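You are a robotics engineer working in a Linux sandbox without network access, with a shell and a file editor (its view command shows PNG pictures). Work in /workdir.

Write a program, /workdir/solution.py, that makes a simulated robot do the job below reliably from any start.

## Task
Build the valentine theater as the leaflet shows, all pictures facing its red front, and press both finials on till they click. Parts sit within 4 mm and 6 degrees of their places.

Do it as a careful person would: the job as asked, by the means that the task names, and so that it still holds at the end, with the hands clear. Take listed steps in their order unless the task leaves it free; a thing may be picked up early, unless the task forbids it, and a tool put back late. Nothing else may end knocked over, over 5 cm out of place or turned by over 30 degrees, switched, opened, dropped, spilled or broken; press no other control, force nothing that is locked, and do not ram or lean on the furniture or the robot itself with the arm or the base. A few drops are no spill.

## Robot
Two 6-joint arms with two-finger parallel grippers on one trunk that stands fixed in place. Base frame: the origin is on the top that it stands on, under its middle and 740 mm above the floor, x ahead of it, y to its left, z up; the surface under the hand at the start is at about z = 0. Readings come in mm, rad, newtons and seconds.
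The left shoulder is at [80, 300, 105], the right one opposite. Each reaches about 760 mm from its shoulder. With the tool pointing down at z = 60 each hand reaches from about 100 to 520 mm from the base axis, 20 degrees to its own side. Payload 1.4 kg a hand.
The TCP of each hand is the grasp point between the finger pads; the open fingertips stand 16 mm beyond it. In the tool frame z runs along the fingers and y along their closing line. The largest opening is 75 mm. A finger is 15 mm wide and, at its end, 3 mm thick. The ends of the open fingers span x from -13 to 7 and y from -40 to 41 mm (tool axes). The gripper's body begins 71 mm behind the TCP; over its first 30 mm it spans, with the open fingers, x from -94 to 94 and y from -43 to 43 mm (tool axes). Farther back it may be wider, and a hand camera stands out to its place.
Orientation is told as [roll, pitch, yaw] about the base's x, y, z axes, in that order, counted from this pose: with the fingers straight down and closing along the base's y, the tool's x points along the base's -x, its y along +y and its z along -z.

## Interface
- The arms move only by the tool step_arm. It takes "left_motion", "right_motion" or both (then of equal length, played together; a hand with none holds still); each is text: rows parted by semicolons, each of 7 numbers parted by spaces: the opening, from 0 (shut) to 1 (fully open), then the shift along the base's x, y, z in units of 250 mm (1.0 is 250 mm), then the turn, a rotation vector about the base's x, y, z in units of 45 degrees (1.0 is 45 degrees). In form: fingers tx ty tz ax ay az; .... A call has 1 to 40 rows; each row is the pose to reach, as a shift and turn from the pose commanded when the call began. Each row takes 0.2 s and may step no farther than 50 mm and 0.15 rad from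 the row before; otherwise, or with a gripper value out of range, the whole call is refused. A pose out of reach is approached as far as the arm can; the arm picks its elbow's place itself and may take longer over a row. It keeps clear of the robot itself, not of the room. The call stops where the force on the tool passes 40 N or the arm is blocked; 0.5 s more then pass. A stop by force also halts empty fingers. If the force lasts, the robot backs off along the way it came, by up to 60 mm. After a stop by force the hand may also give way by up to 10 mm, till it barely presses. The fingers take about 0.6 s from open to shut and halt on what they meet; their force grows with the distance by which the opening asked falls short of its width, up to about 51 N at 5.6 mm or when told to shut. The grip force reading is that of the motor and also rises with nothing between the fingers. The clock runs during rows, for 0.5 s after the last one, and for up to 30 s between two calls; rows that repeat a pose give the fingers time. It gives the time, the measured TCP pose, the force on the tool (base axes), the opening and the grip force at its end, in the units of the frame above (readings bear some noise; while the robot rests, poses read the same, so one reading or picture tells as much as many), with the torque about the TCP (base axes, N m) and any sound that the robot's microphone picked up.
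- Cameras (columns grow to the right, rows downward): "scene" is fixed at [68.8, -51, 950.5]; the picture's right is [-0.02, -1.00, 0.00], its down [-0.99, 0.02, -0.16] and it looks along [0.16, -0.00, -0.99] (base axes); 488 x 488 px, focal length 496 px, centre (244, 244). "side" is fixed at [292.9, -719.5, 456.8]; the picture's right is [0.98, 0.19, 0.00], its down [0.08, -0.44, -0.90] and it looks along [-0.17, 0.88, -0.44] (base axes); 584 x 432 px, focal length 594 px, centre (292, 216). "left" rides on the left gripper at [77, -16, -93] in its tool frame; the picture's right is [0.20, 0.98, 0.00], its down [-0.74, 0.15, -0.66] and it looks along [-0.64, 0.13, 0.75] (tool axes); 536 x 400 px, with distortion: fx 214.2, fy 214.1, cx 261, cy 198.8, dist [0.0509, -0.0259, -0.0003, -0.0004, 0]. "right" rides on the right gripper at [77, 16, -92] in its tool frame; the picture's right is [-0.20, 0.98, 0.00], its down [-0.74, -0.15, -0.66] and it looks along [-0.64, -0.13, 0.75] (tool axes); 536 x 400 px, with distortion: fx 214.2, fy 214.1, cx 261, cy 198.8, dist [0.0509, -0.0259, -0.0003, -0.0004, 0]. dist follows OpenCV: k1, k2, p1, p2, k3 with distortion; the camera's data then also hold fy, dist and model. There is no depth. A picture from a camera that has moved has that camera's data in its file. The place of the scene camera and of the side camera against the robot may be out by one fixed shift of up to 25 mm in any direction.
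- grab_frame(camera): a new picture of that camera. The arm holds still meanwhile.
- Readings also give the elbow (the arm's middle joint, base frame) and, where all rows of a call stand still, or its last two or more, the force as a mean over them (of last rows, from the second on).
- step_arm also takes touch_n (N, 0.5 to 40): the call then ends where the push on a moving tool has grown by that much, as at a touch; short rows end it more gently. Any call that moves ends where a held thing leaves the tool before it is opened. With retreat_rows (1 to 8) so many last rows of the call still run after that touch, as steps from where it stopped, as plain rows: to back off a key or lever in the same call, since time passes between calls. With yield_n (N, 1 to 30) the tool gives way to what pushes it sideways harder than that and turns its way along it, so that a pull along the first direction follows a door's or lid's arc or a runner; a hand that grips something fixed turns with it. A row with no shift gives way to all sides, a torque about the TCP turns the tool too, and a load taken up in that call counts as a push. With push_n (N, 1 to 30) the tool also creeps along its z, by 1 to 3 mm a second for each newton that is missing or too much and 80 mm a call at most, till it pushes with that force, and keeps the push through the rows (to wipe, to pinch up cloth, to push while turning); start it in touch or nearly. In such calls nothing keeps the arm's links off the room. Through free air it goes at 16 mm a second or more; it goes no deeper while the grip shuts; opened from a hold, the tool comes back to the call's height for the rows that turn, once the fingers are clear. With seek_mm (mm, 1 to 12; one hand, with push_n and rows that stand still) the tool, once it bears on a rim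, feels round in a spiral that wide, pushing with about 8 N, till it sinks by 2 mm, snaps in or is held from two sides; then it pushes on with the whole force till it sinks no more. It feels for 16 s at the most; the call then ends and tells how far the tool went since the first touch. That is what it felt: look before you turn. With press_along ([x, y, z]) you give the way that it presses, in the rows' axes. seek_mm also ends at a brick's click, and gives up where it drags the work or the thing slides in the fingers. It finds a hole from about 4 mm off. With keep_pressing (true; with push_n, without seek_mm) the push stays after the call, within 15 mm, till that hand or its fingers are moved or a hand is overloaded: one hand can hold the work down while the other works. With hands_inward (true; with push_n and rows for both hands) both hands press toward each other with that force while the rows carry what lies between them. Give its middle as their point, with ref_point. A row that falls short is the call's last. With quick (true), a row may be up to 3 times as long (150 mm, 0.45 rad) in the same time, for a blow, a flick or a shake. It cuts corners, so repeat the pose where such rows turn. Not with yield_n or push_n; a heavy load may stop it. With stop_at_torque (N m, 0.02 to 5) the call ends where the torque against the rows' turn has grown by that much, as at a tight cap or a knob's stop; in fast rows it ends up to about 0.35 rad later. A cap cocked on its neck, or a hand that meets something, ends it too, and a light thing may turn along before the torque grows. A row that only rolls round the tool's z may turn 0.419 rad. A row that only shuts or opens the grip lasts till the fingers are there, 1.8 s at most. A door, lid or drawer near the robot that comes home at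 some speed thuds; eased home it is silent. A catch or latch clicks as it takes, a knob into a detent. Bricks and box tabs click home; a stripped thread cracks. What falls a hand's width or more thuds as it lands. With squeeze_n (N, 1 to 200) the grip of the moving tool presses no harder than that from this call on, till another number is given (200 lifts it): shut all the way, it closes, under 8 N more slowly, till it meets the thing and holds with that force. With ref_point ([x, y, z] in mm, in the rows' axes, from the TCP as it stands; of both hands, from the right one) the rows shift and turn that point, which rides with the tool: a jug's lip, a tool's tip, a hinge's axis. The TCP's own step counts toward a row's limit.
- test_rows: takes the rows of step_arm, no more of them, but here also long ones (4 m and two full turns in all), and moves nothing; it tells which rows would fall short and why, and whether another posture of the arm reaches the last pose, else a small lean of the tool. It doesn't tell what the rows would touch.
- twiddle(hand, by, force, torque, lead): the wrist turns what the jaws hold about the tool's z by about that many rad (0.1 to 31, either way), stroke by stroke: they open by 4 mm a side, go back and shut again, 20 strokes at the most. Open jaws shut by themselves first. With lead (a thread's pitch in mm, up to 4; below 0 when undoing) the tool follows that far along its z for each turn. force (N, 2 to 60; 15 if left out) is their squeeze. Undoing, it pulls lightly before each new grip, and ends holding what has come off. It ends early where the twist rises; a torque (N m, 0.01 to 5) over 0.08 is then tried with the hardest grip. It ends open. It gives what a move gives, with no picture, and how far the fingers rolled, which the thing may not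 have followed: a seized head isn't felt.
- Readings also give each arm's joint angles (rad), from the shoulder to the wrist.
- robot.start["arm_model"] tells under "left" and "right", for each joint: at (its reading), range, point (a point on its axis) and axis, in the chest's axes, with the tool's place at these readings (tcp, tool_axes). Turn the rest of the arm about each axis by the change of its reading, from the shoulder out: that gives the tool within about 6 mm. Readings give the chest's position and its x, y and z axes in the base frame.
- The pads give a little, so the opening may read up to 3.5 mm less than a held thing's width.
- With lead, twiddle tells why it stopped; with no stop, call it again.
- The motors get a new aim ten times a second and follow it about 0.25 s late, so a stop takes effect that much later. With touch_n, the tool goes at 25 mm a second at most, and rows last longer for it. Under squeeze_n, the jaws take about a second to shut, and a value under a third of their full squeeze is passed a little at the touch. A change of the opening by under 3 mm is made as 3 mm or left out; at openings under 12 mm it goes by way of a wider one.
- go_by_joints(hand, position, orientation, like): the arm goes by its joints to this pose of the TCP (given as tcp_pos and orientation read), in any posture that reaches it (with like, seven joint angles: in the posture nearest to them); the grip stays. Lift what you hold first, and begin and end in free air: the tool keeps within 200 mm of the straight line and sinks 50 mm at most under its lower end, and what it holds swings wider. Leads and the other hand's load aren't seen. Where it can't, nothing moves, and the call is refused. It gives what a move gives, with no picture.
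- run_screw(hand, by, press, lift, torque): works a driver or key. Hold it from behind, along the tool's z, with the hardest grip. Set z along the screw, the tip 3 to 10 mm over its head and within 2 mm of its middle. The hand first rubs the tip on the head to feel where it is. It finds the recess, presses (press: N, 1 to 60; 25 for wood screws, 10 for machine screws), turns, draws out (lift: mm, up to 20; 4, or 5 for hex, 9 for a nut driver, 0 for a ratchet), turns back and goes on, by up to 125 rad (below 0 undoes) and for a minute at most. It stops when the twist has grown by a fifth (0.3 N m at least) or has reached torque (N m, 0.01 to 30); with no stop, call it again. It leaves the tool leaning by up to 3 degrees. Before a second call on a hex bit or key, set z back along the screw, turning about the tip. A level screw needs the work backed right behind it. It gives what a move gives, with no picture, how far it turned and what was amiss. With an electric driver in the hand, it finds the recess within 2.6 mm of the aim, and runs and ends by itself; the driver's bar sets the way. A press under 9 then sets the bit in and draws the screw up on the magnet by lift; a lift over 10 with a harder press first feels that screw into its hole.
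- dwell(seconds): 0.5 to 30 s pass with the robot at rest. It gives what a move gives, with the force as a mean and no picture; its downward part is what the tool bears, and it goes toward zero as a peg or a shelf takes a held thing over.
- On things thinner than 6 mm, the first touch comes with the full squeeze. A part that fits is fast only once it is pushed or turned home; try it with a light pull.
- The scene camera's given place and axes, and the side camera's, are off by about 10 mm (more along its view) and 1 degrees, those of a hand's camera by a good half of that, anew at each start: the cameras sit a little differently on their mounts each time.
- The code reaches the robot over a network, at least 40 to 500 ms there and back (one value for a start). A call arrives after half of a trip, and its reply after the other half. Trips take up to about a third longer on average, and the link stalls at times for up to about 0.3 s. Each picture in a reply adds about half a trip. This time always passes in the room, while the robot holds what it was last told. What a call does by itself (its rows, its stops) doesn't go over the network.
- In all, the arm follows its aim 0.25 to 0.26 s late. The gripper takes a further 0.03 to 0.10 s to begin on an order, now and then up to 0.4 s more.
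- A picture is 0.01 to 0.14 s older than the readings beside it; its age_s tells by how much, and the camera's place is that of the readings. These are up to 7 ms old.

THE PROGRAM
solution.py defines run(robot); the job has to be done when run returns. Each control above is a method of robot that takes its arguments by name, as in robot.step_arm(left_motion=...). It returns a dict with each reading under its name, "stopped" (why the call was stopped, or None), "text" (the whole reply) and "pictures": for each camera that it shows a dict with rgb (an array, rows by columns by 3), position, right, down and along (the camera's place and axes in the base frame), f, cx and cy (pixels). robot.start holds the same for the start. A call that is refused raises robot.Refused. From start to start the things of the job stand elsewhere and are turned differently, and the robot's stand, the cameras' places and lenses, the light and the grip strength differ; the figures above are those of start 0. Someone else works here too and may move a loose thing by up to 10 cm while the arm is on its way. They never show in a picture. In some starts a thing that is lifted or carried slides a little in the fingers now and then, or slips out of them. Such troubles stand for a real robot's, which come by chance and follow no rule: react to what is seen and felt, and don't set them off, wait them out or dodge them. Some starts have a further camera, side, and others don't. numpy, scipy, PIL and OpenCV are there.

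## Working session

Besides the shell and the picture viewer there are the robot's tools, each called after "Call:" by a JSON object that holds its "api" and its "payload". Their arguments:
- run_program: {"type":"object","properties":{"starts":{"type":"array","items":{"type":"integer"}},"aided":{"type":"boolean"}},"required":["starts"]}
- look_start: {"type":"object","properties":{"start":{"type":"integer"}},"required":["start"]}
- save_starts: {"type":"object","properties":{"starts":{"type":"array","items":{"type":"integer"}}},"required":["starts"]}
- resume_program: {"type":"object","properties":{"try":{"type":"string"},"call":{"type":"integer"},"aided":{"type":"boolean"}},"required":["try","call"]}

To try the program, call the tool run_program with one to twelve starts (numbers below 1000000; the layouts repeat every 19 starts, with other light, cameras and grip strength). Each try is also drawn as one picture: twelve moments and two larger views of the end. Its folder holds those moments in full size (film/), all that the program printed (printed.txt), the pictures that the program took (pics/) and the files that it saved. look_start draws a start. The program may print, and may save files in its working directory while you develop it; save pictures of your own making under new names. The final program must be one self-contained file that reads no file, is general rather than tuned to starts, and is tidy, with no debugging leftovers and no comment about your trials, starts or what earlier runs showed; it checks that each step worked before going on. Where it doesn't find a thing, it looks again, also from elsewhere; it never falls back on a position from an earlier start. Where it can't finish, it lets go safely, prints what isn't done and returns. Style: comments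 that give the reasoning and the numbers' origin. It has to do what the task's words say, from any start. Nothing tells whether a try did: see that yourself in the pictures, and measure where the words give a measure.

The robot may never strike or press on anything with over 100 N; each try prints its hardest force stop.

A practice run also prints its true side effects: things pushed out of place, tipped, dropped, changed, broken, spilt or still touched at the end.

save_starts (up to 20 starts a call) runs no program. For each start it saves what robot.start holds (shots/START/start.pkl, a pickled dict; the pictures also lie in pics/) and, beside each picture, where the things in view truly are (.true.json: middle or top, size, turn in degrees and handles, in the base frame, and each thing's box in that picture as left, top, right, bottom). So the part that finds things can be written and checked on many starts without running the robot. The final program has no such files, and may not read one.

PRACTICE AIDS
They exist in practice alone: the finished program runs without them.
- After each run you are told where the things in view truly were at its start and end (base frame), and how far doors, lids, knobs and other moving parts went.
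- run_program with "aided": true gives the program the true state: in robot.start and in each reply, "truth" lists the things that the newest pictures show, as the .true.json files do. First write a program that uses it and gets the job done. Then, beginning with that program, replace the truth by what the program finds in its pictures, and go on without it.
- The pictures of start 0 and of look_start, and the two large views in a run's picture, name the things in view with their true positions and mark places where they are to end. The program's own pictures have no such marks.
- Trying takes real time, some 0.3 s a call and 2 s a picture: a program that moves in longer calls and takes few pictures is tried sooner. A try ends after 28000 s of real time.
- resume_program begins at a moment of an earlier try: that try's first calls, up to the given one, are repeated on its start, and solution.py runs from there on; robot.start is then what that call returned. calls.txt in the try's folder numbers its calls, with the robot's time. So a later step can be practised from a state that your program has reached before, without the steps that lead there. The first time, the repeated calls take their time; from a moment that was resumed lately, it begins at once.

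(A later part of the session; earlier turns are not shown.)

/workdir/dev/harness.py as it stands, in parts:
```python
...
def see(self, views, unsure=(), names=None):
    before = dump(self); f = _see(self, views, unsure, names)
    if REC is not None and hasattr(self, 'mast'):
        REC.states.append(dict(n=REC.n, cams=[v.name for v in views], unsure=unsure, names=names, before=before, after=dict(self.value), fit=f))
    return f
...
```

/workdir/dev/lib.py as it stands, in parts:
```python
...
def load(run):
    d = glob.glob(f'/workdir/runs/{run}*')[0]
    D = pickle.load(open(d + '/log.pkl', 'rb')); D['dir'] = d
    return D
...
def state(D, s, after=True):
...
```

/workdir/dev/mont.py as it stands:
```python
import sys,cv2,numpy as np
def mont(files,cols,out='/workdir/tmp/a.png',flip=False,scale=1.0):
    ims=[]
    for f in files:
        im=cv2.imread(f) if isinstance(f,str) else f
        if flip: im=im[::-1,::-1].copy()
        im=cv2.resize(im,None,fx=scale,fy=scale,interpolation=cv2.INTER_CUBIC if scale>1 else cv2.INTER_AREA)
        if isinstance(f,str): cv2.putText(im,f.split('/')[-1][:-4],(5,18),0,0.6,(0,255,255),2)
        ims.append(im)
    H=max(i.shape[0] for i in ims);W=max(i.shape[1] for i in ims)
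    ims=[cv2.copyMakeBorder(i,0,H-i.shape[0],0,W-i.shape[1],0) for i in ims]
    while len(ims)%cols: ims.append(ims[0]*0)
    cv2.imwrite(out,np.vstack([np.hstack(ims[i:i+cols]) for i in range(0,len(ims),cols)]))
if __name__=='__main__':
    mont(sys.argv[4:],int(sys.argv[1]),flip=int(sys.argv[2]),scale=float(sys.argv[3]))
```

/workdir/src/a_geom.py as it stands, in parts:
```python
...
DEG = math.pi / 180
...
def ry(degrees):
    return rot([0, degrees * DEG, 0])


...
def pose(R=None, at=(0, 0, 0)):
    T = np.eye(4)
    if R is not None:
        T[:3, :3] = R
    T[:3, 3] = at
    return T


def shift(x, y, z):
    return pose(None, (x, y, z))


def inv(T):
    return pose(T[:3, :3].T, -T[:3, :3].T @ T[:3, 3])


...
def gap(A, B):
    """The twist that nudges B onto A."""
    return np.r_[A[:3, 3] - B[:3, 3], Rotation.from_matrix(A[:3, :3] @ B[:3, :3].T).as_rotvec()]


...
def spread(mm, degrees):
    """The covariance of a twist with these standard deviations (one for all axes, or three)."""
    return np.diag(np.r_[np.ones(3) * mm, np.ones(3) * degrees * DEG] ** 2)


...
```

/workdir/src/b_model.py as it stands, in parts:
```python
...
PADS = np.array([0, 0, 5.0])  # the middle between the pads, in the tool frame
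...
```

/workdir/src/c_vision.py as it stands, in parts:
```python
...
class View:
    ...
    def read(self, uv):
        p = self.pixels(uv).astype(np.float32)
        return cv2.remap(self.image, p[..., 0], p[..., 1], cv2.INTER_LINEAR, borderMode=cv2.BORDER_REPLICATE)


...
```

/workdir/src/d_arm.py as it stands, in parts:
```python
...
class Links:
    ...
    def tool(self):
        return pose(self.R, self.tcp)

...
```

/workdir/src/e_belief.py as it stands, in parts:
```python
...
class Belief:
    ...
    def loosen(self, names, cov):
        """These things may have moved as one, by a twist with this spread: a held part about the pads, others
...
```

```bash
cd /workdir && cat src/h_survey.py src/i_eyes.py src/j_grasps.py
```

```text
# ---------------------------------------------------------------- finding the kit

def packed():
    """Where the kit's board holds each thing, with the doubt of that.  The holders leave the cards room to
    lean, and the walls room to shift; the roof and the finials are loose, and are searched for."""
    upright = spread((1.5, 1.5, 0.2), (0.3, 1.0, 0.5))
    kit = dict(board=(np.eye(4), spread(0, 0)), room=(np.eye(4), spread(0, 0)), leaflet=(LEAFLET, spread(0, 0)),
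               stage=(np.eye(4), spread((1, 1, 0.1), (0.03, 0.03, 0.3))),
               wall_a=(shift(72, 150, BOARD_TOP), spread((1.5, 0.8, 0.2), (0.5, 0.2, 0.5))),
               wall_b=(shift(72, 230, BOARD_TOP), spread((1.5, 0.8, 0.2), (0.5, 0.2, 0.5))),
               cat=(shift(-100, -187.1, BOARD_TOP), upright), heart=(shift(-100, -262, BOARD_TOP), upright))
    for colour, x in RACK.items():
        kit[colour] = pose(ry(-1.5), (x, -195, BOARD_TOP)), spread((0.6, 1.5, 0.2), (0.2, 2.0, 0.3))
    return kit


def find_board(belief, start):
    """Lays the kit's model over the scene camera's first picture.  The stage's red front (33 x 164) tells
    roughly where it is; of several red patches the one is taken at which the rest of the kit fits, too."""
    view = View('scene camera', start['pictures']['scene'])
    told, best = view.T, None
    for front in red_plates(view, STAGE_TOP, (33, 164), (40, 620), (-480, 480), 4):
        view.T = told
        for name, (T, cov) in packed().items():
            belief.set(name, T, cov)
        board = front @ shift(69, 0, 0)
        # Tilting this camera about the board changes its picture little, shifting it much.
        T = inv(board) @ told
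        belief.set('scene camera', T, carry(T[:3, 3]) @ spread((5, 5, 20), (1.2, 1.2, 2.5)) @ carry(T[:3, 3]).T)
        fit = belief.see([view], names=['board', 'stage', 'wall_a', 'wall_b', *CARDS])['scene camera']
        if best is None or fit[0] > best[0]:
            best = fit[0], dict(belief.value), belief.cov.copy()
        if fit[0] > 0.45:
            break
    if best is None or best[0] < 0.25:
        raise Trouble('the theater kit is not in sight')
    _, belief.value, belief.cov = best
    # The camera's told tilt is off by about a degree, which is worse than knowing that the table is level.
    T = belief.value['scene camera']
    R = rz(heading(T @ inv(told)))
    origin = pose(R, (*(T[:3, 3] - R @ told[:3, 3])[:2], 0))
    foot, head = apply(origin, (-50, 0, 0)), T[:3, 3]
    up = (head - foot) / norm(head - foot)
    belief.mast = pose(rot(np.cross((0, 0, 1), up)), foot), ((-50, 50), (-50, 50), (0, norm(head - foot)))
    # The figures below are the means and spreads of the arms' errors, as fitted to many camera poses.
    for hand in SIDE:
        belief.set(hand + ' base', origin @ FIRST_JOINT[hand] @ pose(rot((0, -0.02, 0)), (0, 0, -1.6)),
                   spread((16, 16, 2), (0.25, 0.3, 1.3)))
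        belief.set(hand + ' joints', (0, 0.008, -0.004, 0, 0, 0.014), np.diag(np.array([0.001, 0.007, 0.007, 0.033, 0.02, 0.016]) ** 2))
        belief.set(hand + ' slack', np.zeros(6), SLACK)
        tool = pose(Rotation.from_euler('xyz', start[hand + '_orientation']).as_matrix() @ DOWN, start[hand + '_tcp_pos'])
        mount = inv(tool) @ View(hand, start['pictures'][hand]).T
        belief.set(hand + ' camera', shift(-3, 0, 4) @ mount, spread(7, 0.9))
    return origin

class Eyes:
    """Chooses where to look from, and looks."""

    def __init__(self, hands):
        self.hands, self.belief = hands, hands.belief

    def look(self, *cameras):
        return [self.hands.view(camera) for camera in cameras]

    def follow(self, views, *moves):
        """Learns from views in which things may have moved; a move is their names and its likely size (about the
        pads, for a held part).  One fit keeps all near where it was, and one for each move reaches that wide.
        Edges mislead where they are few, so a wide fit has to be clearly better.  Gives the fit of each thing."""
        belief, trials = self.belief, []
        for names, doubt in moves:
            belief.loosen(names, 0.05 ** 2 * doubt)
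        for names, doubt in moves:
            trials.append((names, copy.deepcopy(belief)))
            trials[-1][1].loosen(names, doubt)
        near = best = belief.see(views, moves[0][0])
        lead = 6  # in well-met edge points; a wrong fit has a merit of about 0.25
        for names, wide in trials:
            fits = wide.see(views, names)
            gain = sum((fits[name][0] - 0.29) * fits[name][1] - (near[name][0] - 0.25) * near[name][1] for name in names)
            if gain > lead:
                say('WIDE', names[0], round(gain), np.round(near[names[0]], 2), np.round(fits[names[0]], 2), tw(gap(wide.pose(names[0]), belief.pose(names[0]))))
                lead, best, belief.value, belief.cov = gain, fits, wide.value, wide.cov
        return best

    def vantages(self, hand, target, distances, margin, count, more=()):
        """Tool poses from which the hand's camera has the target before it, clear of the fingers, each at the
        first of these distances at which there is room."""
        belief, rng, found = self.belief, self.belief.rng, []
        space, eye = self.hands.space(hand, more=more), belief.value[hand + ' camera'][:3, 3]
        x, y = (target - belief.value[hand + ' base'][:3, 3])[:2]
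        for _ in range(600):
            R = rz(math.atan2(y, x) / DEG + rng.normal(0, 40)) @ ry(rng.uniform(-80, 15)) @ rx(rng.normal(0, 15)) @ DOWN
            sight = R @ (rng.uniform(-0.8, -0.15), rng.normal(0, 0.3), 1)
            for distance in distances:
                T = pose(R, target - sight / norm(sight) * distance - R @ eye)
                free, clear = space.rating([T])
                if free > 0.12 and clear > margin:
                    found.append(T)
                    break
            if len(found) == count:
                break
        return found

    def doubt_after(self, hand, T, names, rows):
        """The variance that would be left in rows(belief) after a look from the tool pose T."""
        trial = copy.deepcopy(self.belief)
        trial.read_arm(hand, trial.angles_for(hand, T), trial.opening[hand])
        E, J = trial.edges(self.hands.lenses[hand], names)
        cov = np.linalg.solve(np.eye(len(trial.cov)) + trial.cov @ (J.T * (0.6 * E.weight)) @ J, trial.cov)
        return float(np.trace(rows(trial) @ cov @ rows(trial).T))

    def watch(self, hand, target, names, rows, more=()):
        """Takes the hand to where its camera tells most about rows(belief).  Tells whether there is such a place."""
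        places = self.vantages(hand, np.array(target, float), range(120, 330, 25), 22, 20, more)
        for T in sorted(places, key=lambda T: self.doubt_after(hand, T, names, rows))[:3]:
            if self.hands.way(hand, T):
                self.hands.travel(hand, T)
                return True
        return False

    def rise(self, hand):
        """From the start, where the fingers may hang between the walls, straight up; the arm gets no higher
        than 170 mm unless it also tilts the tool."""
        hands, start = self.hands, self.hands.reading[hand]
        aims = [pose(ry(-np.interp(z, (150, 170, 300), (0, 10, 45))) @ start[:3, :3], (*start[:2, 3], z))
                for z in np.linspace(start[2, 3], 300, 16)[1:]]
        hands.play(hand, aims)

    def calibrate(self, hand):
        """Learns the camera's mount from the fingers' outlines, and the arm's errors from views of the kit."""
        belief, fingers, good = self.belief, [f'{hand} finger {side}' for side in (-1, 1)], 0
        for attempt in range(9):
            # Until a first view has fitted, the arm's place is unsure by some 20 mm, so it keeps far off.
            target = np.array((0, SIDE[hand] * (0, -70, 90, -20)[good], 30.0))
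            places = self.vantages(hand, target, (210, 260, 310) if good else (280, 320, 360), 30 if good else 60, 12)
            steep = [T for T in places if T[2, 2] < -0.85] or places
            places = places if good > 1 else steep  # with the fingers before the light board
            places.sort(key=lambda T: -norm(belief.angles_for(hand, T) - belief.angles[hand]) * (good > 0))
            place = next((T for T in places if self.hands.way(hand, T)), None)
            if place is None:
                continue
            self.hands.grip[hand] = (OPEN, 25, 50, OPEN)[good]
            self.hands.travel(hand, place, margin=25 if good else 50)
            view, before = self.hands.view(hand), (belief.value, belief.cov.copy())
            met = belief.see([view], names=fingers)[view.name][0], belief.see([view])[view.name][0]
            if min(met) > 0.42:
                good += 1
            else:
                belief.value, belief.cov = before
            if good == 4:
                return
        if good < 2:
            raise Trouble(f"the {hand} hand's camera doesn't make out the kit")

# ---------------------------------------------------------------- how to hold each part

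LYING = 84.4  # a finial's tilt on its side, from its ball's and its foot's radius


def slant(closing, tilt, roll=0):
    """The tool's axes.  At closing 0 the fingers shut along y; tilt leans them toward +x, roll toward +y."""
    return rz(closing) @ ry(-tilt) @ rx(roll) @ DOWN


class Grasp:
    """A way to hold a part: the tool's pose in the part's frame, what lies between the pads, and how wide the
    fingers go on and off it.  The spot comes to lie past the TCP by deep; the pads' middle is at 5 mm.
    With short, the part is let go that far above its seat.  A rough grasp only serves to move it elsewhere."""

    def __init__(self, R, spot, width, opening, cost=0.0, squeeze=200, deep=5, short=0, rough=False):
        self.T = pose(R, np.array(spot) - deep * R[:, 2])
        self.spot, self.width, self.opening, self.cost = spot, width, opening, cost
        self.squeeze, self.short, self.rough = squeeze, short, rough


def grasps(part):
    """The arms get a tool no higher than 170 mm unless it is tilted, so most grasps are.  Plates are held by
    their faces, near the top, the tool tilted in their plane."""
    along_x, along_y = (90, -90), (0, 180)
    if part.startswith('wall'):
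        return [Grasp(slant(c, tilt), (x, 0, 106), 13, 34, abs(x) / 100 + abs(tilt - 40) / 200) for c in along_y
                for tilt in range(10, 80, 10) for x in (-20, 0, 20)]
    if part in CARDS:
        # Where the hand would meet a wall, the grooves guide the card down the last bit by themselves.
        return [Grasp(slant(c, tilt), (0, y, z), 3, 15, abs(y) / 100 + (0.5 + short / 100) * (short > 0), short=short) for c in along_x
                for tilt in range(25, 70, 3) for y in range(-39, 40, 13) for z, short in ((98, 0), (98, 14), (86, 28))]
    if part == 'roof':
        return ([Grasp(slant(c, tilt), (0, y, 20), 18, 42, abs(y) / 100) for c in along_x for tilt in range(10, 60, 6) for y in (-18, 0, 18)]
                + [Grasp(slant(c, tilt), (0, 0, 20), 60, OPEN, 0.4) for c in along_y for tilt in range(10, 60, 6)])
    if part == 'heart':
        return [Grasp(slant(c, tilt), (0, y, z), 3, 20, 0.1 * (y != 0) + abs(tilt - 40) / 300) for c in along_x
                for tilt in range(15, 95, 10) for y, z in ((0, 43), (-15, 46), (15, 46))]
    if part == 'cat':
        # In its slot it stands too near the roof for a finger behind it, so it has to be held by its edges there.
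        return ([Grasp(slant(c, tilt), (0, 0, z), 22, 42, squeeze=25) for c in along_y for tilt in range(35, 80, 5) for z in (49.5, 68)]
                + [Grasp(slant(c, tilt), (0, 0, 64), 3, 18) for c in along_x for tilt in range(-10, 70, 10)])
    # A finial is held at the fingers' ends, or these would meet the board beside one that lies.  Where there is
    # little room, a lying one is taken askew, which turns it a bit, or from end to end.
    ball, tilts = (0, 0, BALL_Z), (-15, 0, 12, 24, 36)
    return ([Grasp(slant(c, tilt), ball, 20, 36, abs(abs(tilt) - 35) / 200, deep=9) for c in range(0, 360, 15) for tilt in range(25, 130, 10)]
            + [Grasp(ry(-LYING) @ slant(c + askew, tilt, roll), ball, 20, 29 + abs(askew) / 5, (abs(askew) + abs(roll)) / 100,
                     deep=9 + abs(tilt) / 15 + abs(roll) / 5, rough=True)
               for c in along_y for askew in range(-45, 46, 15) for tilt in tilts for roll in ((-12, 0, 12) if abs(tilt) < 13 else (0,))]
            + [Grasp(ry(-LYING) @ slant(c + askew, tilt), (0, 0, 17), 34, 45, 0.4 + abs(askew) / 50, deep=9 + abs(tilt) / 15, rough=True)
               for c in along_x for askew in (-12, 0, 12) for tilt in tilts])


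def from_above(T):
    """The tool's poses on its way down to T, and up from it."""
    return [shift(0, 0, z) @ T for z in (26, 13, 0)]


def withdrawal(T):
    """The tool's poses on its way off a seated part."""
    return [shift(0, 0, 24 * share) @ T @ shift(0, 0, -20 * share) for share in (0, 0.3, 0.6, 1)]


def lying(degrees):
    """A finial on its side, its ball toward this heading and its middle over the origin."""
    return pose(rz(degrees) @ ry(LYING), (0, 0, BOARD_TOP + 9.6)) @ shift(0, 0, -17)


def off_board(point):
    """How far a point lies beyond the board's edge; below 0 on the board."""
    return float((np.abs(point[:2]) - (160, 300)).max())


class Planner:
    """Chooses hands and grasps so that a part gets to its place, which it enters from above."""
    FORK = 10  # the opening for pushing: two points of touch steer better than one

    def __init__(self, belief, part, place):
        self.belief, self.part, self.grasps = belief, part, grasps(part)
        self.spaces, self.known = {}, {}
        self.seats, self.rise = place.poses(), place.rise
        self.others = Blocks([(belief.pose(name), ranges) for name in belief.things() if name != part
                              for ranges in SHAPES[name].boxes[name in ('room', 'board'):]])  # all but the ground

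    def grade(self, hand, opening, tools, top):
        """From 0 (won't do) to 2 (joints and fingers have all the room that they need); top need only be reached."""
        key = (hand, opening, len(tools), *np.round(np.ravel([top, tools[0]]), 1))  # a round part's seats and grasps repeat
            if key[:2] not in self.spaces:
                self.spaces[key[:2]] = Space(self.belief, hand, opening, without=(self.part, OTHER[hand]))
            space = self.spaces[key[:2]]
            high = leeway(solve(space.base, top) - self.belief.value[hand + ' joints'])
            free, clear = space.rating(tools) if high > 0 else (0, 0)
            self.known[key] = (min(free / 0.3, high / 0.3, 1) + min(clear / 8, 1)) * (free > 0 and clear > 1.5)

    def best_seat(self, hand, grasp):
        """The grade of the seat that this hand reaches best with this grasp, and its number."""
        grades = [self.grade(hand, grasp.opening, withdrawal(shift(0, 0, grasp.short) @ T), shift(0, 0, self.rise) @ T)
                  for T in (seat @ grasp.T for seat in self.seats)]
        return max(grades), int(np.argmax(grades))

    def reach(self, hand, grasp, P):
        """The grade for taking the part at P, or for putting it down there; lower if the hand's camera can't see it."""
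        tools = from_above(P @ grasp.T)
        grade = self.grade(hand, grasp.opening, tools, tools[0])
        if grade > 0:
            eye = apply(tools[1], self.belief.value[hand + ' camera'][:3, 3])
            grade *= 0.7 if self.others.distance(np.linspace(eye, apply(P, grasp.spot), 16)[:-2]).min() < 4 else 1
        return grade

    def best(self, P, grades):
        """The best (worth, hand, grasp) for reaching the part at P, among grasps that have these other grades."""
        plans = [(0, None, None)]
        for hand in SIDE:
            for k in np.flatnonzero(grades[hand]):
                pair = self.reach(hand, self.grasps[k], P), grades[hand][k]
                if pair[0] > 0:
                    plans.append((1 + min(pair) + 0.2 * max(pair) - self.grasps[k].cost, hand, self.grasps[k]))
        return max(plans, key=lambda plan: plan[0])

    def rests(self):
        """Other places where the part could be put down for a while.  A finial gets room to roll a little."""
        rng, now, rolls = self.belief.rng, self.belief.pose(self.part), self.part.startswith('finial')
        if self.part in ('cat', 'heart'):
            yield from (shift(x, y, BOARD_TOP) for x in RACK.values() for y in (-150, -240))
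        for _ in range(30000 * self.part.startswith(('wall', 'finial', 'roof'))):
            turn = rng.uniform(0, 360)
            P = shift(*rng.uniform((-150, -290), (150, 290)), 0) @ (lying(turn) if rolls else pose(rz(turn), (0, 0, BOARD_TOP)))
            cloud = apply(P, SHAPES[self.part].cloud)
            if ((np.abs(cloud[:, :2]) < np.subtract((152, 292), 10 * rolls)).all() and norm(P[:2, 3] - now[:2, 3]) < 400
                    and self.others.distance(cloud).min() > 14 + 10 * rolls):
                yield P

    def plan(self):
        """The hand and grasp to pick the part up with, and where to put it down and take it anew if no grasp
        serves both where it is and at its seat.  None if that can't be done either."""
        now = self.belief.pose(self.part)
        seating = {hand: [0 if grasp.rough else self.best_seat(hand, grasp)[0] for grasp in self.grasps] for hand in SIDE}
        worth, hand, grasp = self.best(now, seating)
        if worth > 0:
            return hand, grasp, None
        picking = {hand: np.array([self.reach(hand, grasp, now) for grasp in self.grasps]) for hand in SIDE}
        best = (0,)
        for number, rest in enumerate(self.rests() if np.any(list(picking.values())) else ()):
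            if best[0] > max(0, 3 - number / 300) or number > 1500:
                break
            first = self.best(rest, picking)
            if first[0] > best[0]:
                best = max(best, (min(first[0], self.best(rest, seating)[0]), *first[1:], rest), key=lambda plan: plan[0])
        return best[1:] or None

    def sweep(self):
        """For a finial that can't be taken where it is: a hand, and the tool's poses that push it to more room."""
        rng, P = self.belief.rng, self.belief.pose(self.part)
        cloud, middle = apply(P, SHAPES[self.part].cloud), apply(P, (0, 0, 17))
        middle[2] = 9.6 + BOARD_TOP * (off_board(middle) < 0)
        tips, least, best = hand_balls('left', self.FORK)[:2 * len(FINGER_CLOUD), :3], min(9, self.others.distance(middle[None])[0] - 1), (0,)
        for _ in range(6000):
            way, length = rz(rng.uniform(0, 360))[:, 0], rng.uniform(20, 120)
            track = middle + np.outer(np.linspace(0, length, 13), way)
            low, high = self.others.distance(track[-1] + np.array([(0, 0, 0), (0, 0, 70)]))
            worth = min(low, 35) + min(high, 100) / 2 - length / 20
            if worth < best[0] or self.others.distance(track).min() < least or off_board(track[-1]) * np.sign(off_board(middle)) < 15:
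                continue
            R = slant(rng.uniform(0, 360), rng.uniform(-15, 35), rng.uniform(-35, 35))
            T = pose(R, middle - R @ (0, 0, 10))
            ends = apply(T, tips)
            T = shift(0, 0, middle[2] - 6.6 - ends[:, 2].min()) @ T  # the fingertips 3 mm over the ground
            behind = (cloud @ way).min() - (ends[ends[:, 2] < ends[:, 2].min() + 18] @ way).max()
            tools = from_above(shift(*(behind - 5) * way) @ T) + [shift(*(behind * way + point - middle)) @ T for point in track[1:]]
            tools.append(shift(0, 0, 26) @ shift(*-3 * way) @ tools[-1])
            for hand in SIDE:
                if self.grade(hand, self.FORK, tools, tools[0]) > 0.6:
                    best = worth, hand, tools
        if best[0] == 0:
            raise Trouble(f'no hand can get at the {self.part}')
        return best[1:]
```

```bash
cd /workdir && cat dev/lib.py dev/show.py dev/zoom.py dev/raw.py; ls runs | tail -20; cat runs/013_start23/said.txt; ls runs/013_start23 runs/013_start23/pics
```

```text
import sys,pickle,time,json,glob,copy,os
sys.path.insert(0,'/workdir/dev')
for _f in sorted(glob.glob('/workdir/src/[a-z]_*.py')): exec(compile(open(_f).read(),_f,'exec'))
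from mont import mont
np.set_printoptions(precision=2, suppress=True, linewidth=170)
def overlay(belief, view, names=None, s=2, crop=None):
    view.T = belief.pose(view.name)
    E = Edges(view, belief.bodies(view.name), names or belief.things(), spacing=5.0)
    im = cv2.resize(np.clip(view.image[:, :, ::-1] * 128, 0, 255).astype(np.uint8), None, fx=s, fy=s, interpolation=cv2.INTER_CUBIC)
    if len(E.uv):
        E.match(3); d, m = E.pick(np.zeros(len(E.uv)), 1.5)
        for i, p in enumerate((view.pixels(E.uv) + 0.5) * s - 0.5):
            good = m[i] > 0.15 and abs(d[i]) < 1
            cv2.circle(im, tuple(int(v * 16) for v in p), 14, (0, 255, 0) if good else (0, 0, 255), -1, cv2.LINE_AA, 4)
    if crop is not None:
        c = (view.pixels(view.project(np.array(crop[0], float))[0]) * s).astype(int); r = int(crop[1] * s)
        im = cv2.getRectSubPix(im, (2 * r, 2 * r), (float(c[0]), float(c[1])))
    return im[::-1, ::-1].copy() if view.name.split()[0] in SIDE else im
def truth_board(k):
    t = {x['name']: x for x in json.load(open(glob.glob(f'/workdir/shots/{k}/pics/*scene.true.json')[0]))['things']}['theater board']
    return pose(rz(t['yaw'] + 90), t['centre'][:2] + [0])
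class Dummy:
    def __init__(s, start): s.start = start
def load(run):
    d = glob.glob(f'/workdir/runs/{run}*')[0]
    D = pickle.load(open(d + '/log.pkl', 'rb')); D['dir'] = d
    return D
def picture(D, n):
    """view for call number n (1-based)"""
    name, kw, r = D['log'][n - 1]; c = kw['camera']; p = dict(r['pictures'][c]); p['rgb'] = cv2.imdecode(p['rgb'], 1)
    return View(c + ' camera', p)
def state(D, s, after=True):
    b = Belief(); b.__dict__.update(copy.deepcopy(s['before'])); b.cov = b.cov.astype(float)
    if after: b.value = dict(s['after'])
    views = []
    for c in s['cams']:
        n = max(i + 1 for i in range(s['n']) if D['log'][i][0] == 'grab_frame' and D['log'][i][1]['camera'] + ' camera' == c)
        views.append(picture(D, n))
    for v in views: v.T = b.pose(v.name)
    return b, views
def job_at(D, n):
    import zlib, base64
    g = dict(globals()); exec(open('/workdir/dev/harness.py').read().split('FIRST = 0')[1], g)
    g.update(zlib=zlib, base64=base64, CHECKPOINT=base64.b64encode(D['marks'][n][1]))
    return g['restore'](Dummy({}))
exec(open('/workdir/dev/lib.py').read())
# show.py run scale cols n1 n2 ... : overlays of the states whose call number is n
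D=load(sys.argv[1]); ims=[]
for n in map(int,sys.argv[4:]):
    s=[s for s in D['states'] if s['n']+D.get('first',0)==n][int(os.environ.get('K',0))]
    b,vs=state(D,s)
    for v in vs:
        if v.name[0] not in os.environ.get('CAM','lr'): continue
        im=overlay(b,v,s=float(sys.argv[2])); cv2.putText(im,'%d %s %.2f'%(n,v.name,s['fit'][v.name][0]),(3,16),0,0.6,(0,255,255),2); ims.append(im)
mont(ims,int(sys.argv[3]))
exec(open('/workdir/dev/lib.py').read())
# zoom.py run part radius scale cols n... : overlays round a part
D=load(sys.argv[1]); ims=[]; part=sys.argv[2]
for n in map(int,sys.argv[6:]):
    s=[s for s in D['states'] if s['n']+D.get('first',0)==n][int(os.environ.get('K',0))]
    b,vs=state(D,s)
    for v in vs:
        if v.name[0] not in os.environ.get('CAM','lrs'): continue
        c=apply(b.pose(part),SHAPES[part].cloud.mean(0))
        im=overlay(b,v,s=float(sys.argv[4]),crop=(c,float(sys.argv[3]))); cv2.putText(im,'%d %s'%(n,v.name[:5]),(3,16),0,0.6,(0,255,255),2); ims.append(im)
mont(ims,int(sys.argv[5]))
exec(open('/workdir/dev/lib.py').read())
# raw.py run scale cols n... : plain pictures of these calls (or a range a-b)
D=load(sys.argv[1]); f=D.get('first',0); ims=[]
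ns=[]
for a in sys.argv[4:]:
    ns+=range(int(a.split('-')[0]),int(a.split('-')[-1])+1)
for n in ns:
    name,kw,r=D['log'][n-f-1]
    if name!='grab_frame' or kw['camera'][0] not in os.environ.get('CAM','lrs'): continue
    im=cv2.imdecode(r['pictures'][kw['camera']]['rgb'],1)[:,:,::-1]
    if kw['camera']!='scene': im=im[::-1,::-1]
    im=cv2.resize(np.ascontiguousarray(im),None,fx=float(sys.argv[2]),fy=float(sys.argv[2]),interpolation=cv2.INTER_CUBIC)
    cv2.putText(im,'%d %s'%(n,kw['camera']),(3,16),0,0.6,(0,255,255),2); ims.append(im)
mont(ims,int(sys.argv[3]))
008_start3
009_start3
010_start3
011_start3
012_start0
012_start16
012_start2
012_start9
013_start20
013_start23
013_start24
013_start25
013_start26
013_start27
013_start29
013_start30
013_start31
013_start33
013_start34
013_start36

runs/013_start23:
calls.txt
film
film.png
log.pkl
pics
printed.txt
said.txt
solution.py

runs/013_start23/pics:
000_left.json
000_left.png
000_right.json
000_right.png
000_scene.json
000_scene.png
000_side.json
000_side.png
005_left.json
005_left.png
008_left.json
008_left.png
011_left.json
011_left.png
014_left.json
014_left.png
019_right.json
019_right.png
022_right.json
022_right.png
024_right.json
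024_right.png
027_right.json
027_right.png
029_right.json
029_right.png
032_right.json
032_right.png
034_right.json
034_right.png
037_right.json
037_right.png
039_right.json
039_right.png
```

```bash
cd /workdir && cut -c1-230 runs/013_start36/said.txt | head -90
```

```text
[21] spot roof scene camera 0.9 [-86.79 200.     6.  ] 0 
[21] spot finial_a scene camera 0.57 [ -75. -125.    6.] 0 
[21] spot finial_b scene camera 0.46 [-126.43 -125.      6.  ] 0 
[21] mark wall_a
[21] PLAN wall_a right hd0 t70 at(0, 0, 106) 0 False (array([128.25,  53.99]), 92)
[24] approach wall_a [  0.46 125.  ] [ 0.   -0.01  0.01  0.02 -0.   -0.02]
[27] approach wall_a [  0.49 137.  ] [-0.1  -0.19  0.03  0.   -0.    0.07]
[31] width 12.6 55.0 [-1.3, -1.1, 0.8] [-0.19 -0.07 -0.95  0.16  0.26 -0.06]
[33] lifted 22 [  0.5 126. ] [-0.22 -0.21  0.53  0.08 -0.25 -0.04] 12.6
[33] bring 1.73 0
[35] mark wall_a over
[38] hover [-0.  0. -0.] [  0.28 187.  ] moved [-0.62  0.15  1.04 -0.13 -0.23  0.14] off [-1.37  1.61 21.08 -0.03  0.87 -0.03]
[41]    at [-0.33 -0.72 13.69 -0.17 -0.07 -0.03]
[48] feel [(12.5, -0.8), (10.7, -0.1), (9.8, 0.4), (9.4, 0.7), (7.8, 1.2), (6.7, 0.2)] max 1.2 [ 0.12 -0.81  6.67 -0.18 -0.11 -0.12]
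[50] feel [(6.8, 1.6), (6.6, 3.2)] max 3.2 [-0.1  -0.01  6.61  0.21 -0.25  0.11]
[53] lowered [  0.27 198.  ] [-1.04 -1.2   7.54 -0.14  0.28 -0.01]
[56] feel [(6.4, 3.1), (6.1, 3.7), (5.5, 4.1)] max 4.1 [-0.57  0.96  5.5   0.39  0.06 -0.11]
[59] WIDE wall_a 8 [  0.28 201.  ] [  0.36 201.  ] [-0.44 -0.5  -6.06 -0.29  0.28 -0.01]
[59] lowered [  0.36 201.  ] [-1.56 -1.51  0.28 -0.41  0.69 -0.24]
[62] feel [(0.6, 1.0), (-0.5, 1.6), (-0.6, 5.3)] max 5.3 [-1.56 -0.24 -0.59 -0.11  0.54 -0.2 ]
[67] left wall_a [  0.41 171.  ] [-0.76 -0.31 -0.03 -0.02  0.06  0.01]
[70] mark wall_a
[70] PLAN wall_a left hd180 t70 at(0, 0, 106) 0 False None
[72] approach wall_a [  0.33 118.  ] [ 0.15  0.14  0.03  0.02  0.01 -0.07]
[74] approach wall_a [  0.32 133.  ] [ 0.07  0.06  0.01  0.02  0.   -0.03]
[76] width 12.6 54.5 [1.1, 0.1, 1.2] [-0.81  0.69  0.36 -0.21 -0.12  0.07]
[78] lifted 10 [  0.27 115.  ] [-0.04  0.17 -0.57 -0.05  0.11  0.12] 12.6
[78] bring 2 0
[80] mark wall_a over
[83] WIDE wall_a 25 [  0.04 174.  ] [  0.21 143.  ] [ 0.41  2.56 -0.34  1.37 -0.4   1.78]
[83] hover [-0. -0.  0.] [  0.21 143.  ] moved [ 0.43  2.34  0.19 -2.2  -0.18  0.62] off [15.24  6.93 39.36  0.28 -4.02  4.5 ]
[86]    at [16.34 -6.44 30.61 -1.94 -3.42  1.59]
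[87] feel [(27.8, 3.0)] max 3.0 [15.34 -8.03 27.82 -2.42 -3.27  1.14]
[88] hover [-0. -0.  0.] 0 moved [0. 0. 0. 0. 0. 0.] off [14.7  -9.37 30.8  -2.88 -3.01  1.31]
[91]    at [11.77 -8.23 24.43 -1.9  -2.11  1.04]
[92] feel [(22.4, 0.5)] max 0.5 [11.05 -8.07 22.41 -1.84 -2.1   0.86]
[95] WIDE wall_a 24 [  0.08 186.  ] [  0.24 153.  ] [-18.35   2.15  -3.86   1.39   4.08   0.02]
[95] hover [-0.8 -0.6  0. ] [  0.24 153.  ] moved [  9.19   1.1  -17.29  -0.48   4.65   0.53] off [-6.89 -4.05 23.96 -1.31  2.78  1.74]
[98]    at [-1.67 -7.45 17.63 -1.37 -0.07 -0.35]
[99] feel [(16.6, 2.1)] max 2.1 [-0.86 -7.08 16.59 -1.17 -0.11 -0.2 ]
[100] hover [0.8 0.6 0. ] 0 moved [0. 0. 0. 0. 0. 0.] off [-2.67 -7.49 19.46 -1.4   0.17 -0.19]
[103]    at [-1.75 -3.63 15.68 -0.7   0.49 -0.04]
[105] feel [(15.4, 2.3), (15.5, 2.0)] max 2.3 [-0.71 -2.48 15.54 -0.57 -0.02 -0.22]
[108] WIDE wall_a 24 [  0.11 179.  ] [  0.29 125.  ] [-4.63 -0.63 -6.68  0.22  1.58 -0.63]
[108] hover [-0.8  0.6  0. ] [  0.29 125.  ] moved [ 7.21 -0.05 -4.56  0.49  2.05  0.31] off [-4.76  0.57 13.44  0.05  2.36 -0.62]
[111]    at [-2.69  2.62 13.78  0.46  0.38  0.04]
[117] feel [(12.1, 0.2), (11.6, 0.6), (10.7, 0.4), (10.1, 3.1), (9.6, 3.7), (9.4, 4.7)] max 4.7 [-1.41  3.15  9.43  1.13  0.17 -0.22]
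[118] feel [(8.8, 0.9)] max 0.9 [-1.75  2.33  8.81  0.84 -0.1  -0.3 ]
[121] lowered [  0.2 138. ] [ 0.75  3.88 10.53  1.1  -0.04  0.21]
[123] feel [(10.1, 2.0), (8.5, 1.5)] max 2.0 [ 1.88  1.92  8.49  0.56 -0.52  0.52]
[126] WIDE wall_a 11 [  0.16 152.  ] [  0.27 110.  ] [-2.88 -0.62 -2.61  0.17  2.35  1.08]
[126] lowered [  0.27 110.  ] [0.55 2.01 9.61 0.14 2.09 2.07]
[129] feel [(7.9, 1.1), (8.0, 1.8), (7.6, 3.2)] max 3.2 [-0.8   1.71  7.62 -0.66  0.33  1.57]
[132] lowered [  0.24 131.  ] [ 0.55  1.6  10.77 -0.97  0.11  1.73]
[140] feel [(-1.4, -0.4), (-2.8, 0.2), (-4.9, -0.9), (-5.5, 0.6), (-5.8, 2.8), (-5.9, 3.3)] max 3.3 [-10.42   5.65  -5.94   2.44   1.71   0.6 ]
[143] WIDE wall_a 12 [  0.19 120.  ] [  0.33 114.  ] [ 0.41 -2.48  5.26 -0.72 -1.16  0.61]
[143] lowered [  0.33 114.  ] [-7.4   1.93 -0.85  0.87 -0.65  0.94]
[143] TROUBLE the wall_a stops -6 mm above its place
[145] WIDE wall_a 6 [ 0.14 63.  ] [ 0.28 76.  ] [ 1.56 -4.38 -0.38 -2.42 -0.79 -0.73]
[145] lifted 26 [ 0.28 76.  ] [ 0.96 -4.39  0.22  1.27 -0.41 -2.1 ] 12.2
[145] bring 2 0
[147] mark wall_a over
[150] WIDE stage 57 [  0.01 144.  ] [  0.51 104.  ] [-0.68 13.47  0.   -0.    0.   -4.89]
[150] hover [-0.  0. -0.] [  0.24 154.  ] moved [ 1.49 -0.38 -3.24 -0.1   0.53 -0.13] off [-5.95  5.3  16.    4.57  1.52  4.72]
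[153]    at [ 1.13  4.27 15.64  0.82 -0.28  0.14]
[157] feel [(14.3, 0.5), (13.6, 0.7), (13.6, 0.8), (13.2, 0.8)] max 0.8 [ 2.23  2.24 13.22  0.56 -0.53  0.08]
[158] hover [-0.  0. -0.] 0 moved [0. 0. 0. 0. 0. 0.] off [-0.19  1.63 17.02  0.73  0.3  -0.36]
[161]    at [ 0.44  0.63 16.19  0.12 -0.06 -0.14]
[163] feel [(15.9, 2.1), (15.5, 0.6)] max 2.1 [ 1.36  0.33 15.46 -0.02 -0.25  0.01]
[166] hover [-0.8  0.6 -0. ] [  0.24 124.  ] moved [-0.27 -0.12 -1.33 -0.02  0.84 -0.12] off [-3.15  1.27 18.04  0.1   1.34 -0.42]
[169]    at [-0.08 -0.8  16.62 -0.13 -0.01  0.05]
[170] feel [(16.3, 1.5)] max 1.5 [ 0.48 -0.92 16.27 -0.15 -0.24  0.16]
[171] hover [ 0.8 -0.6 -0. ] 0 moved [0. 0. 0. 0. 0. 0.] off [-2.74 -0.34 17.3  -0.15  0.45 -0.04]
[174]    at [-0.21  0.07 16.63  0.07 -0.05  0.06]
[176] feel [(16.0, -0.3), (15.7, 0.2)] max 0.2 [ 1.78 -1.76 15.71 -0.6  -0.59  0.23]
[179] hover [-0.8 -0.6 -0. ] [  0.28 122.  ] moved [-0.13  0.03 -1.25 -0.03  0.67 -0.01] off [-1.65 -1.72 17.76 -0.31  0.85  0.07]
[182]    at [ 0.23 -2.43 16.69 -0.68 -0.21 -0.1 ]
[184] feel [(15.8, 0.0), (15.6, 1.5)] max 1.5 [ 0.94 -2.1  15.65 -0.67 -0.39  0.27]
[185] hover [ 0.8  0.6 -0. ] 0 moved [0. 0. 0. 0. 0. 0.] off [-2.54 -2.74 17.56 -0.3   0.6  -0.14]
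[188]    at [-0.35 -1.57 16.5  -0.53  0.2  -0.11]
[190] feel [(16.1, 2.8), (15.7, 0.6)] max 2.8 [ 1.08 -1.37 15.7  -0.05 -0.45  0.42]
[193] hover [-0.   0.  -0.7] [  0.3 123. ] moved [ 0.18  0.16  0.78 -0.04 -0.03  0.02] off [ 2.23  1.85 17.84  0.43  0.36  0.05]
[196]    at [ 1.04 -0.95 16.58 -0.27 -0.38  0.09]
[198] feel [(16.1, 0.4), (15.9, 1.1)] max 1.1 [ 1.44 -0.9  15.94 -0.43 -0.68  0.15]
[199] hover [-0.   0.   0.7] 0 moved [0. 0. 0. 0. 0. 0.] off [-2.92 -0.55 17.46 -0.13  0.35 -0.9 ]
[202]    at [-1.08 -1.08 16.43 -0.2   0.03 -0.1 ]
[204] feel [(15.9, 1.9), (15.8, 2.5)] max 2.5 [ 0.67 -1.06 15.78 -0.38 -0.5   0.05]
[207] hover [-1.8  0.  -0. ] [  0.4 124. ] moved [ 0.76  0.46 -0.47 -0.04  0.54  0.23] off [-1.04 -0.46 16.74  0.06  0.82  0.62]
[210]    at [-0.19 -1.57 16.16 -0.4   0.16 -0.13]
[212] feel [(15.5, 0.6), (15.3, 1.1)] max 1.1 [ 0.23 -1.98 15.35 -0.19 -0.21 -0.09]
```

```bash
cd /workdir && K=0 python3 dev/show.py 013_start36 1.3 2 78 83 95 && cp tmp/a.png tmp/b.png; python3 - <<'E'
exec(open('/workdir/dev/lib.py').read())
D=load('013_start36')
for n in list(range(28,40))+list(range(74,100)):
    name,kw,r=D['log'][n-1]
    print(n,name,kw.get('camera',''),round(r['time'],1),r['left_gripper_width'],r['right_gripper_width'],r['left_grasp_force'],r['right_grasp_force'],r['left_ft_force'],r['left_torque'],[ (k,r[k]) for k in r if k not in D['start'] and k!='text'])
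E
```

```text
28 step_arm  69.0 75.1 34.3 0.1 0.1 [0.4, -0.2, 0.1] [0.04, -0.04, 0.01] [("right joints allow a turn about the tool's z of", [1.222, -2.967])]
29 step_arm  69.8 75.1 34.3 0.0 0.0 [-0.2, -0.1, 0.7] [0.04, 0.02, 0.02] [("right joints allow a turn about the tool's z of", [1.222, -2.967])]
30 step_arm  70.6 75.1 34.3 0.1 0.1 [0.1, 0.4, 0.1] [-0.01, 0.0, 0.05] [("right joints allow a turn about the tool's z of", [1.222, -2.967])]
31 step_arm  72.1 75.1 12.6 0.0 55.0 [0.5, -0.9, -0.2] [-0.03, 0.0, 0.01] [('left_mean force', [0.17, -0.24, -0.1]), ('right_mean force', [-0.24, -1.28, 0.06]), ("right joints allow a turn about the tool's z of", [1.222, -2.967])]
32 step_arm  73.5 75.1 12.6 0.0 55.2 [0.7, -0.1, 0.3] [0.04, 0.05, 0.03] [("right joints allow a turn about the tool's z of", [1.222, -1.92])]Traceback (most recent call last):
  File "<stdin>", line 5, in <module>
KeyError: 'time'
```

View /workdir/tmp/b.png

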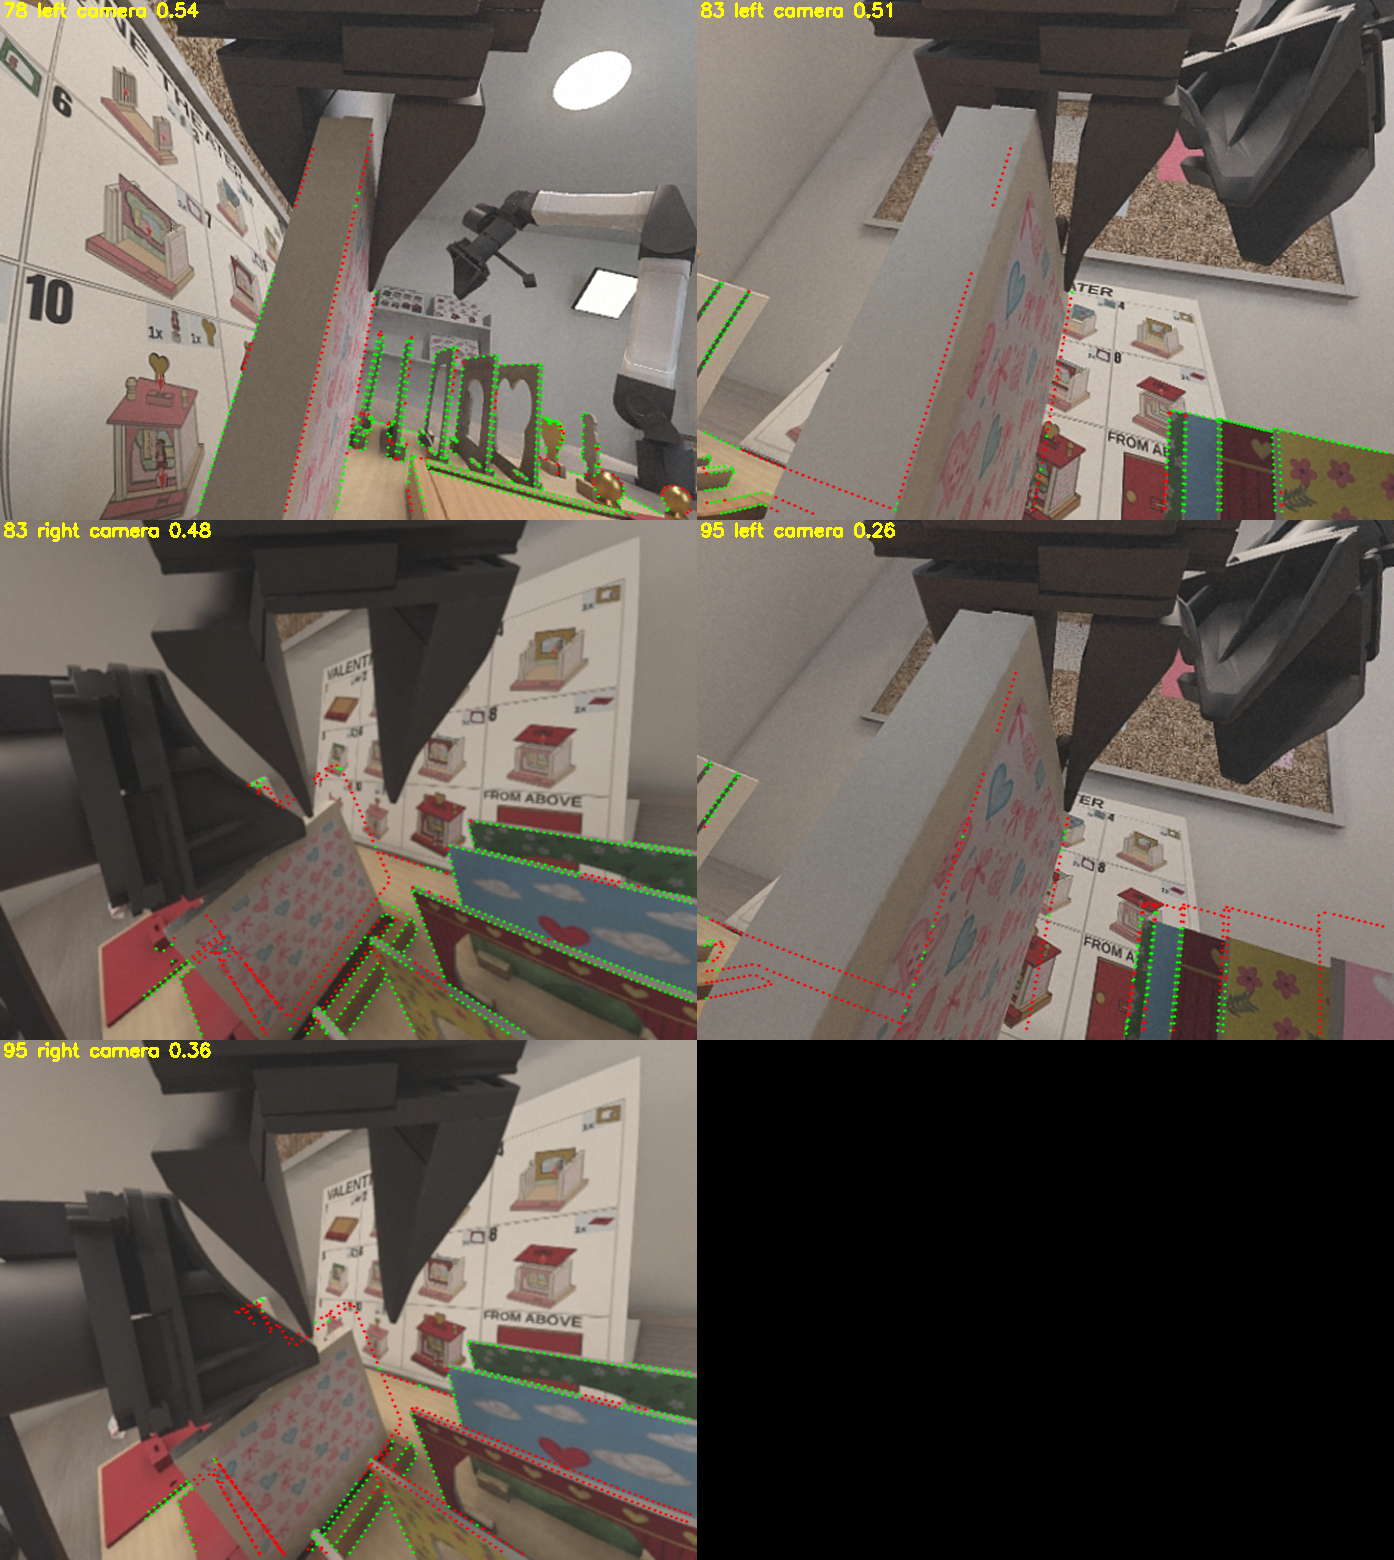

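```bash
cd /workdir && nproc && cat > dev/t30.py <<'E'
exec(open('/workdir/dev/lib.py').read())
from multiprocessing import Pool
D=load(sys.argv[1]); part=sys.argv[2]
def one(a):
    n,x,z,r=a
    s=[s for s in D['states'] if s['n']==n][0]
    b,vs=state(D,s,after=False)
    hand=b.holder[part]
    vs.sort(key=lambda v:v.name.startswith(hand))
    v0=b.value[part].copy()
    b.value[part]=shift(x,0,z)@shift(*PADS)@pose(ry(r))@shift(*-PADS)@v0
    b.loosen([part],spread((4,0.7,4),(1.5,4,1.5)))
    f=b.see(vs,[part])[part]
    M=shift(*-PADS)@b.value[part]@inv(v0)@shift(*PADS)
    g=gap(M,np.eye(4))
    return f,np.r_[g[:3],g[3:]/DEG], b.tool(hand)[:3,:3].T@[0,0,-1]
for n in map(int,sys.argv[3:]):
    with Pool(4) as P: R=P.map(one,[(n,x,z,r) for x in (-16,-8,0,8,16) for z in (-8,0,8,16) for r in (-12,0,12)])
    R.sort(key=lambda r:-(r[0][0]-0.25)*r[0][1])
    print(n,'down in tool',R[0][2])
    for r in R[:4]: print('  ',np.round(r[0],2),r[1])
E
time OMP_NUM_THREADS=1 python3 dev/t30.py 013_start36 wall_a 38 83
```

```text
2
38 down in tool [ 0.94 -0.01  0.34]
   [  0.36 173.  ] [ 8.37  1.33 -6.58  1.32  0.27  1.14]
   [  0.38 128.  ] [18.6   1.2  -2.06  1.16  8.73  1.23]
   [  0.33 184.  ] [ 5.02 -0.33  3.09 -0.27 -0.37  0.26]
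   [  0.33 182.  ] [ 5.11 -0.66  2.94  0.09 -0.53  0.36]
83 down in tool [0.96 0.02 0.28]
   [  0.46 128.  ] [ 26.03   1.18 -10.35   0.11   0.28   2.39]
   [  0.46 128.  ] [ 25.97   1.18 -10.37   0.16   0.33   2.37]
   [  0.46 128.  ] [ 26.02   1.16 -10.41   0.12   0.28   2.4 ]
   [  0.42 129.  ] [ 25.59   0.72 -10.53  -0.41   0.5    2.28]
real	0m50.724s
user	1m37.242s
sys	0m0.987s
```

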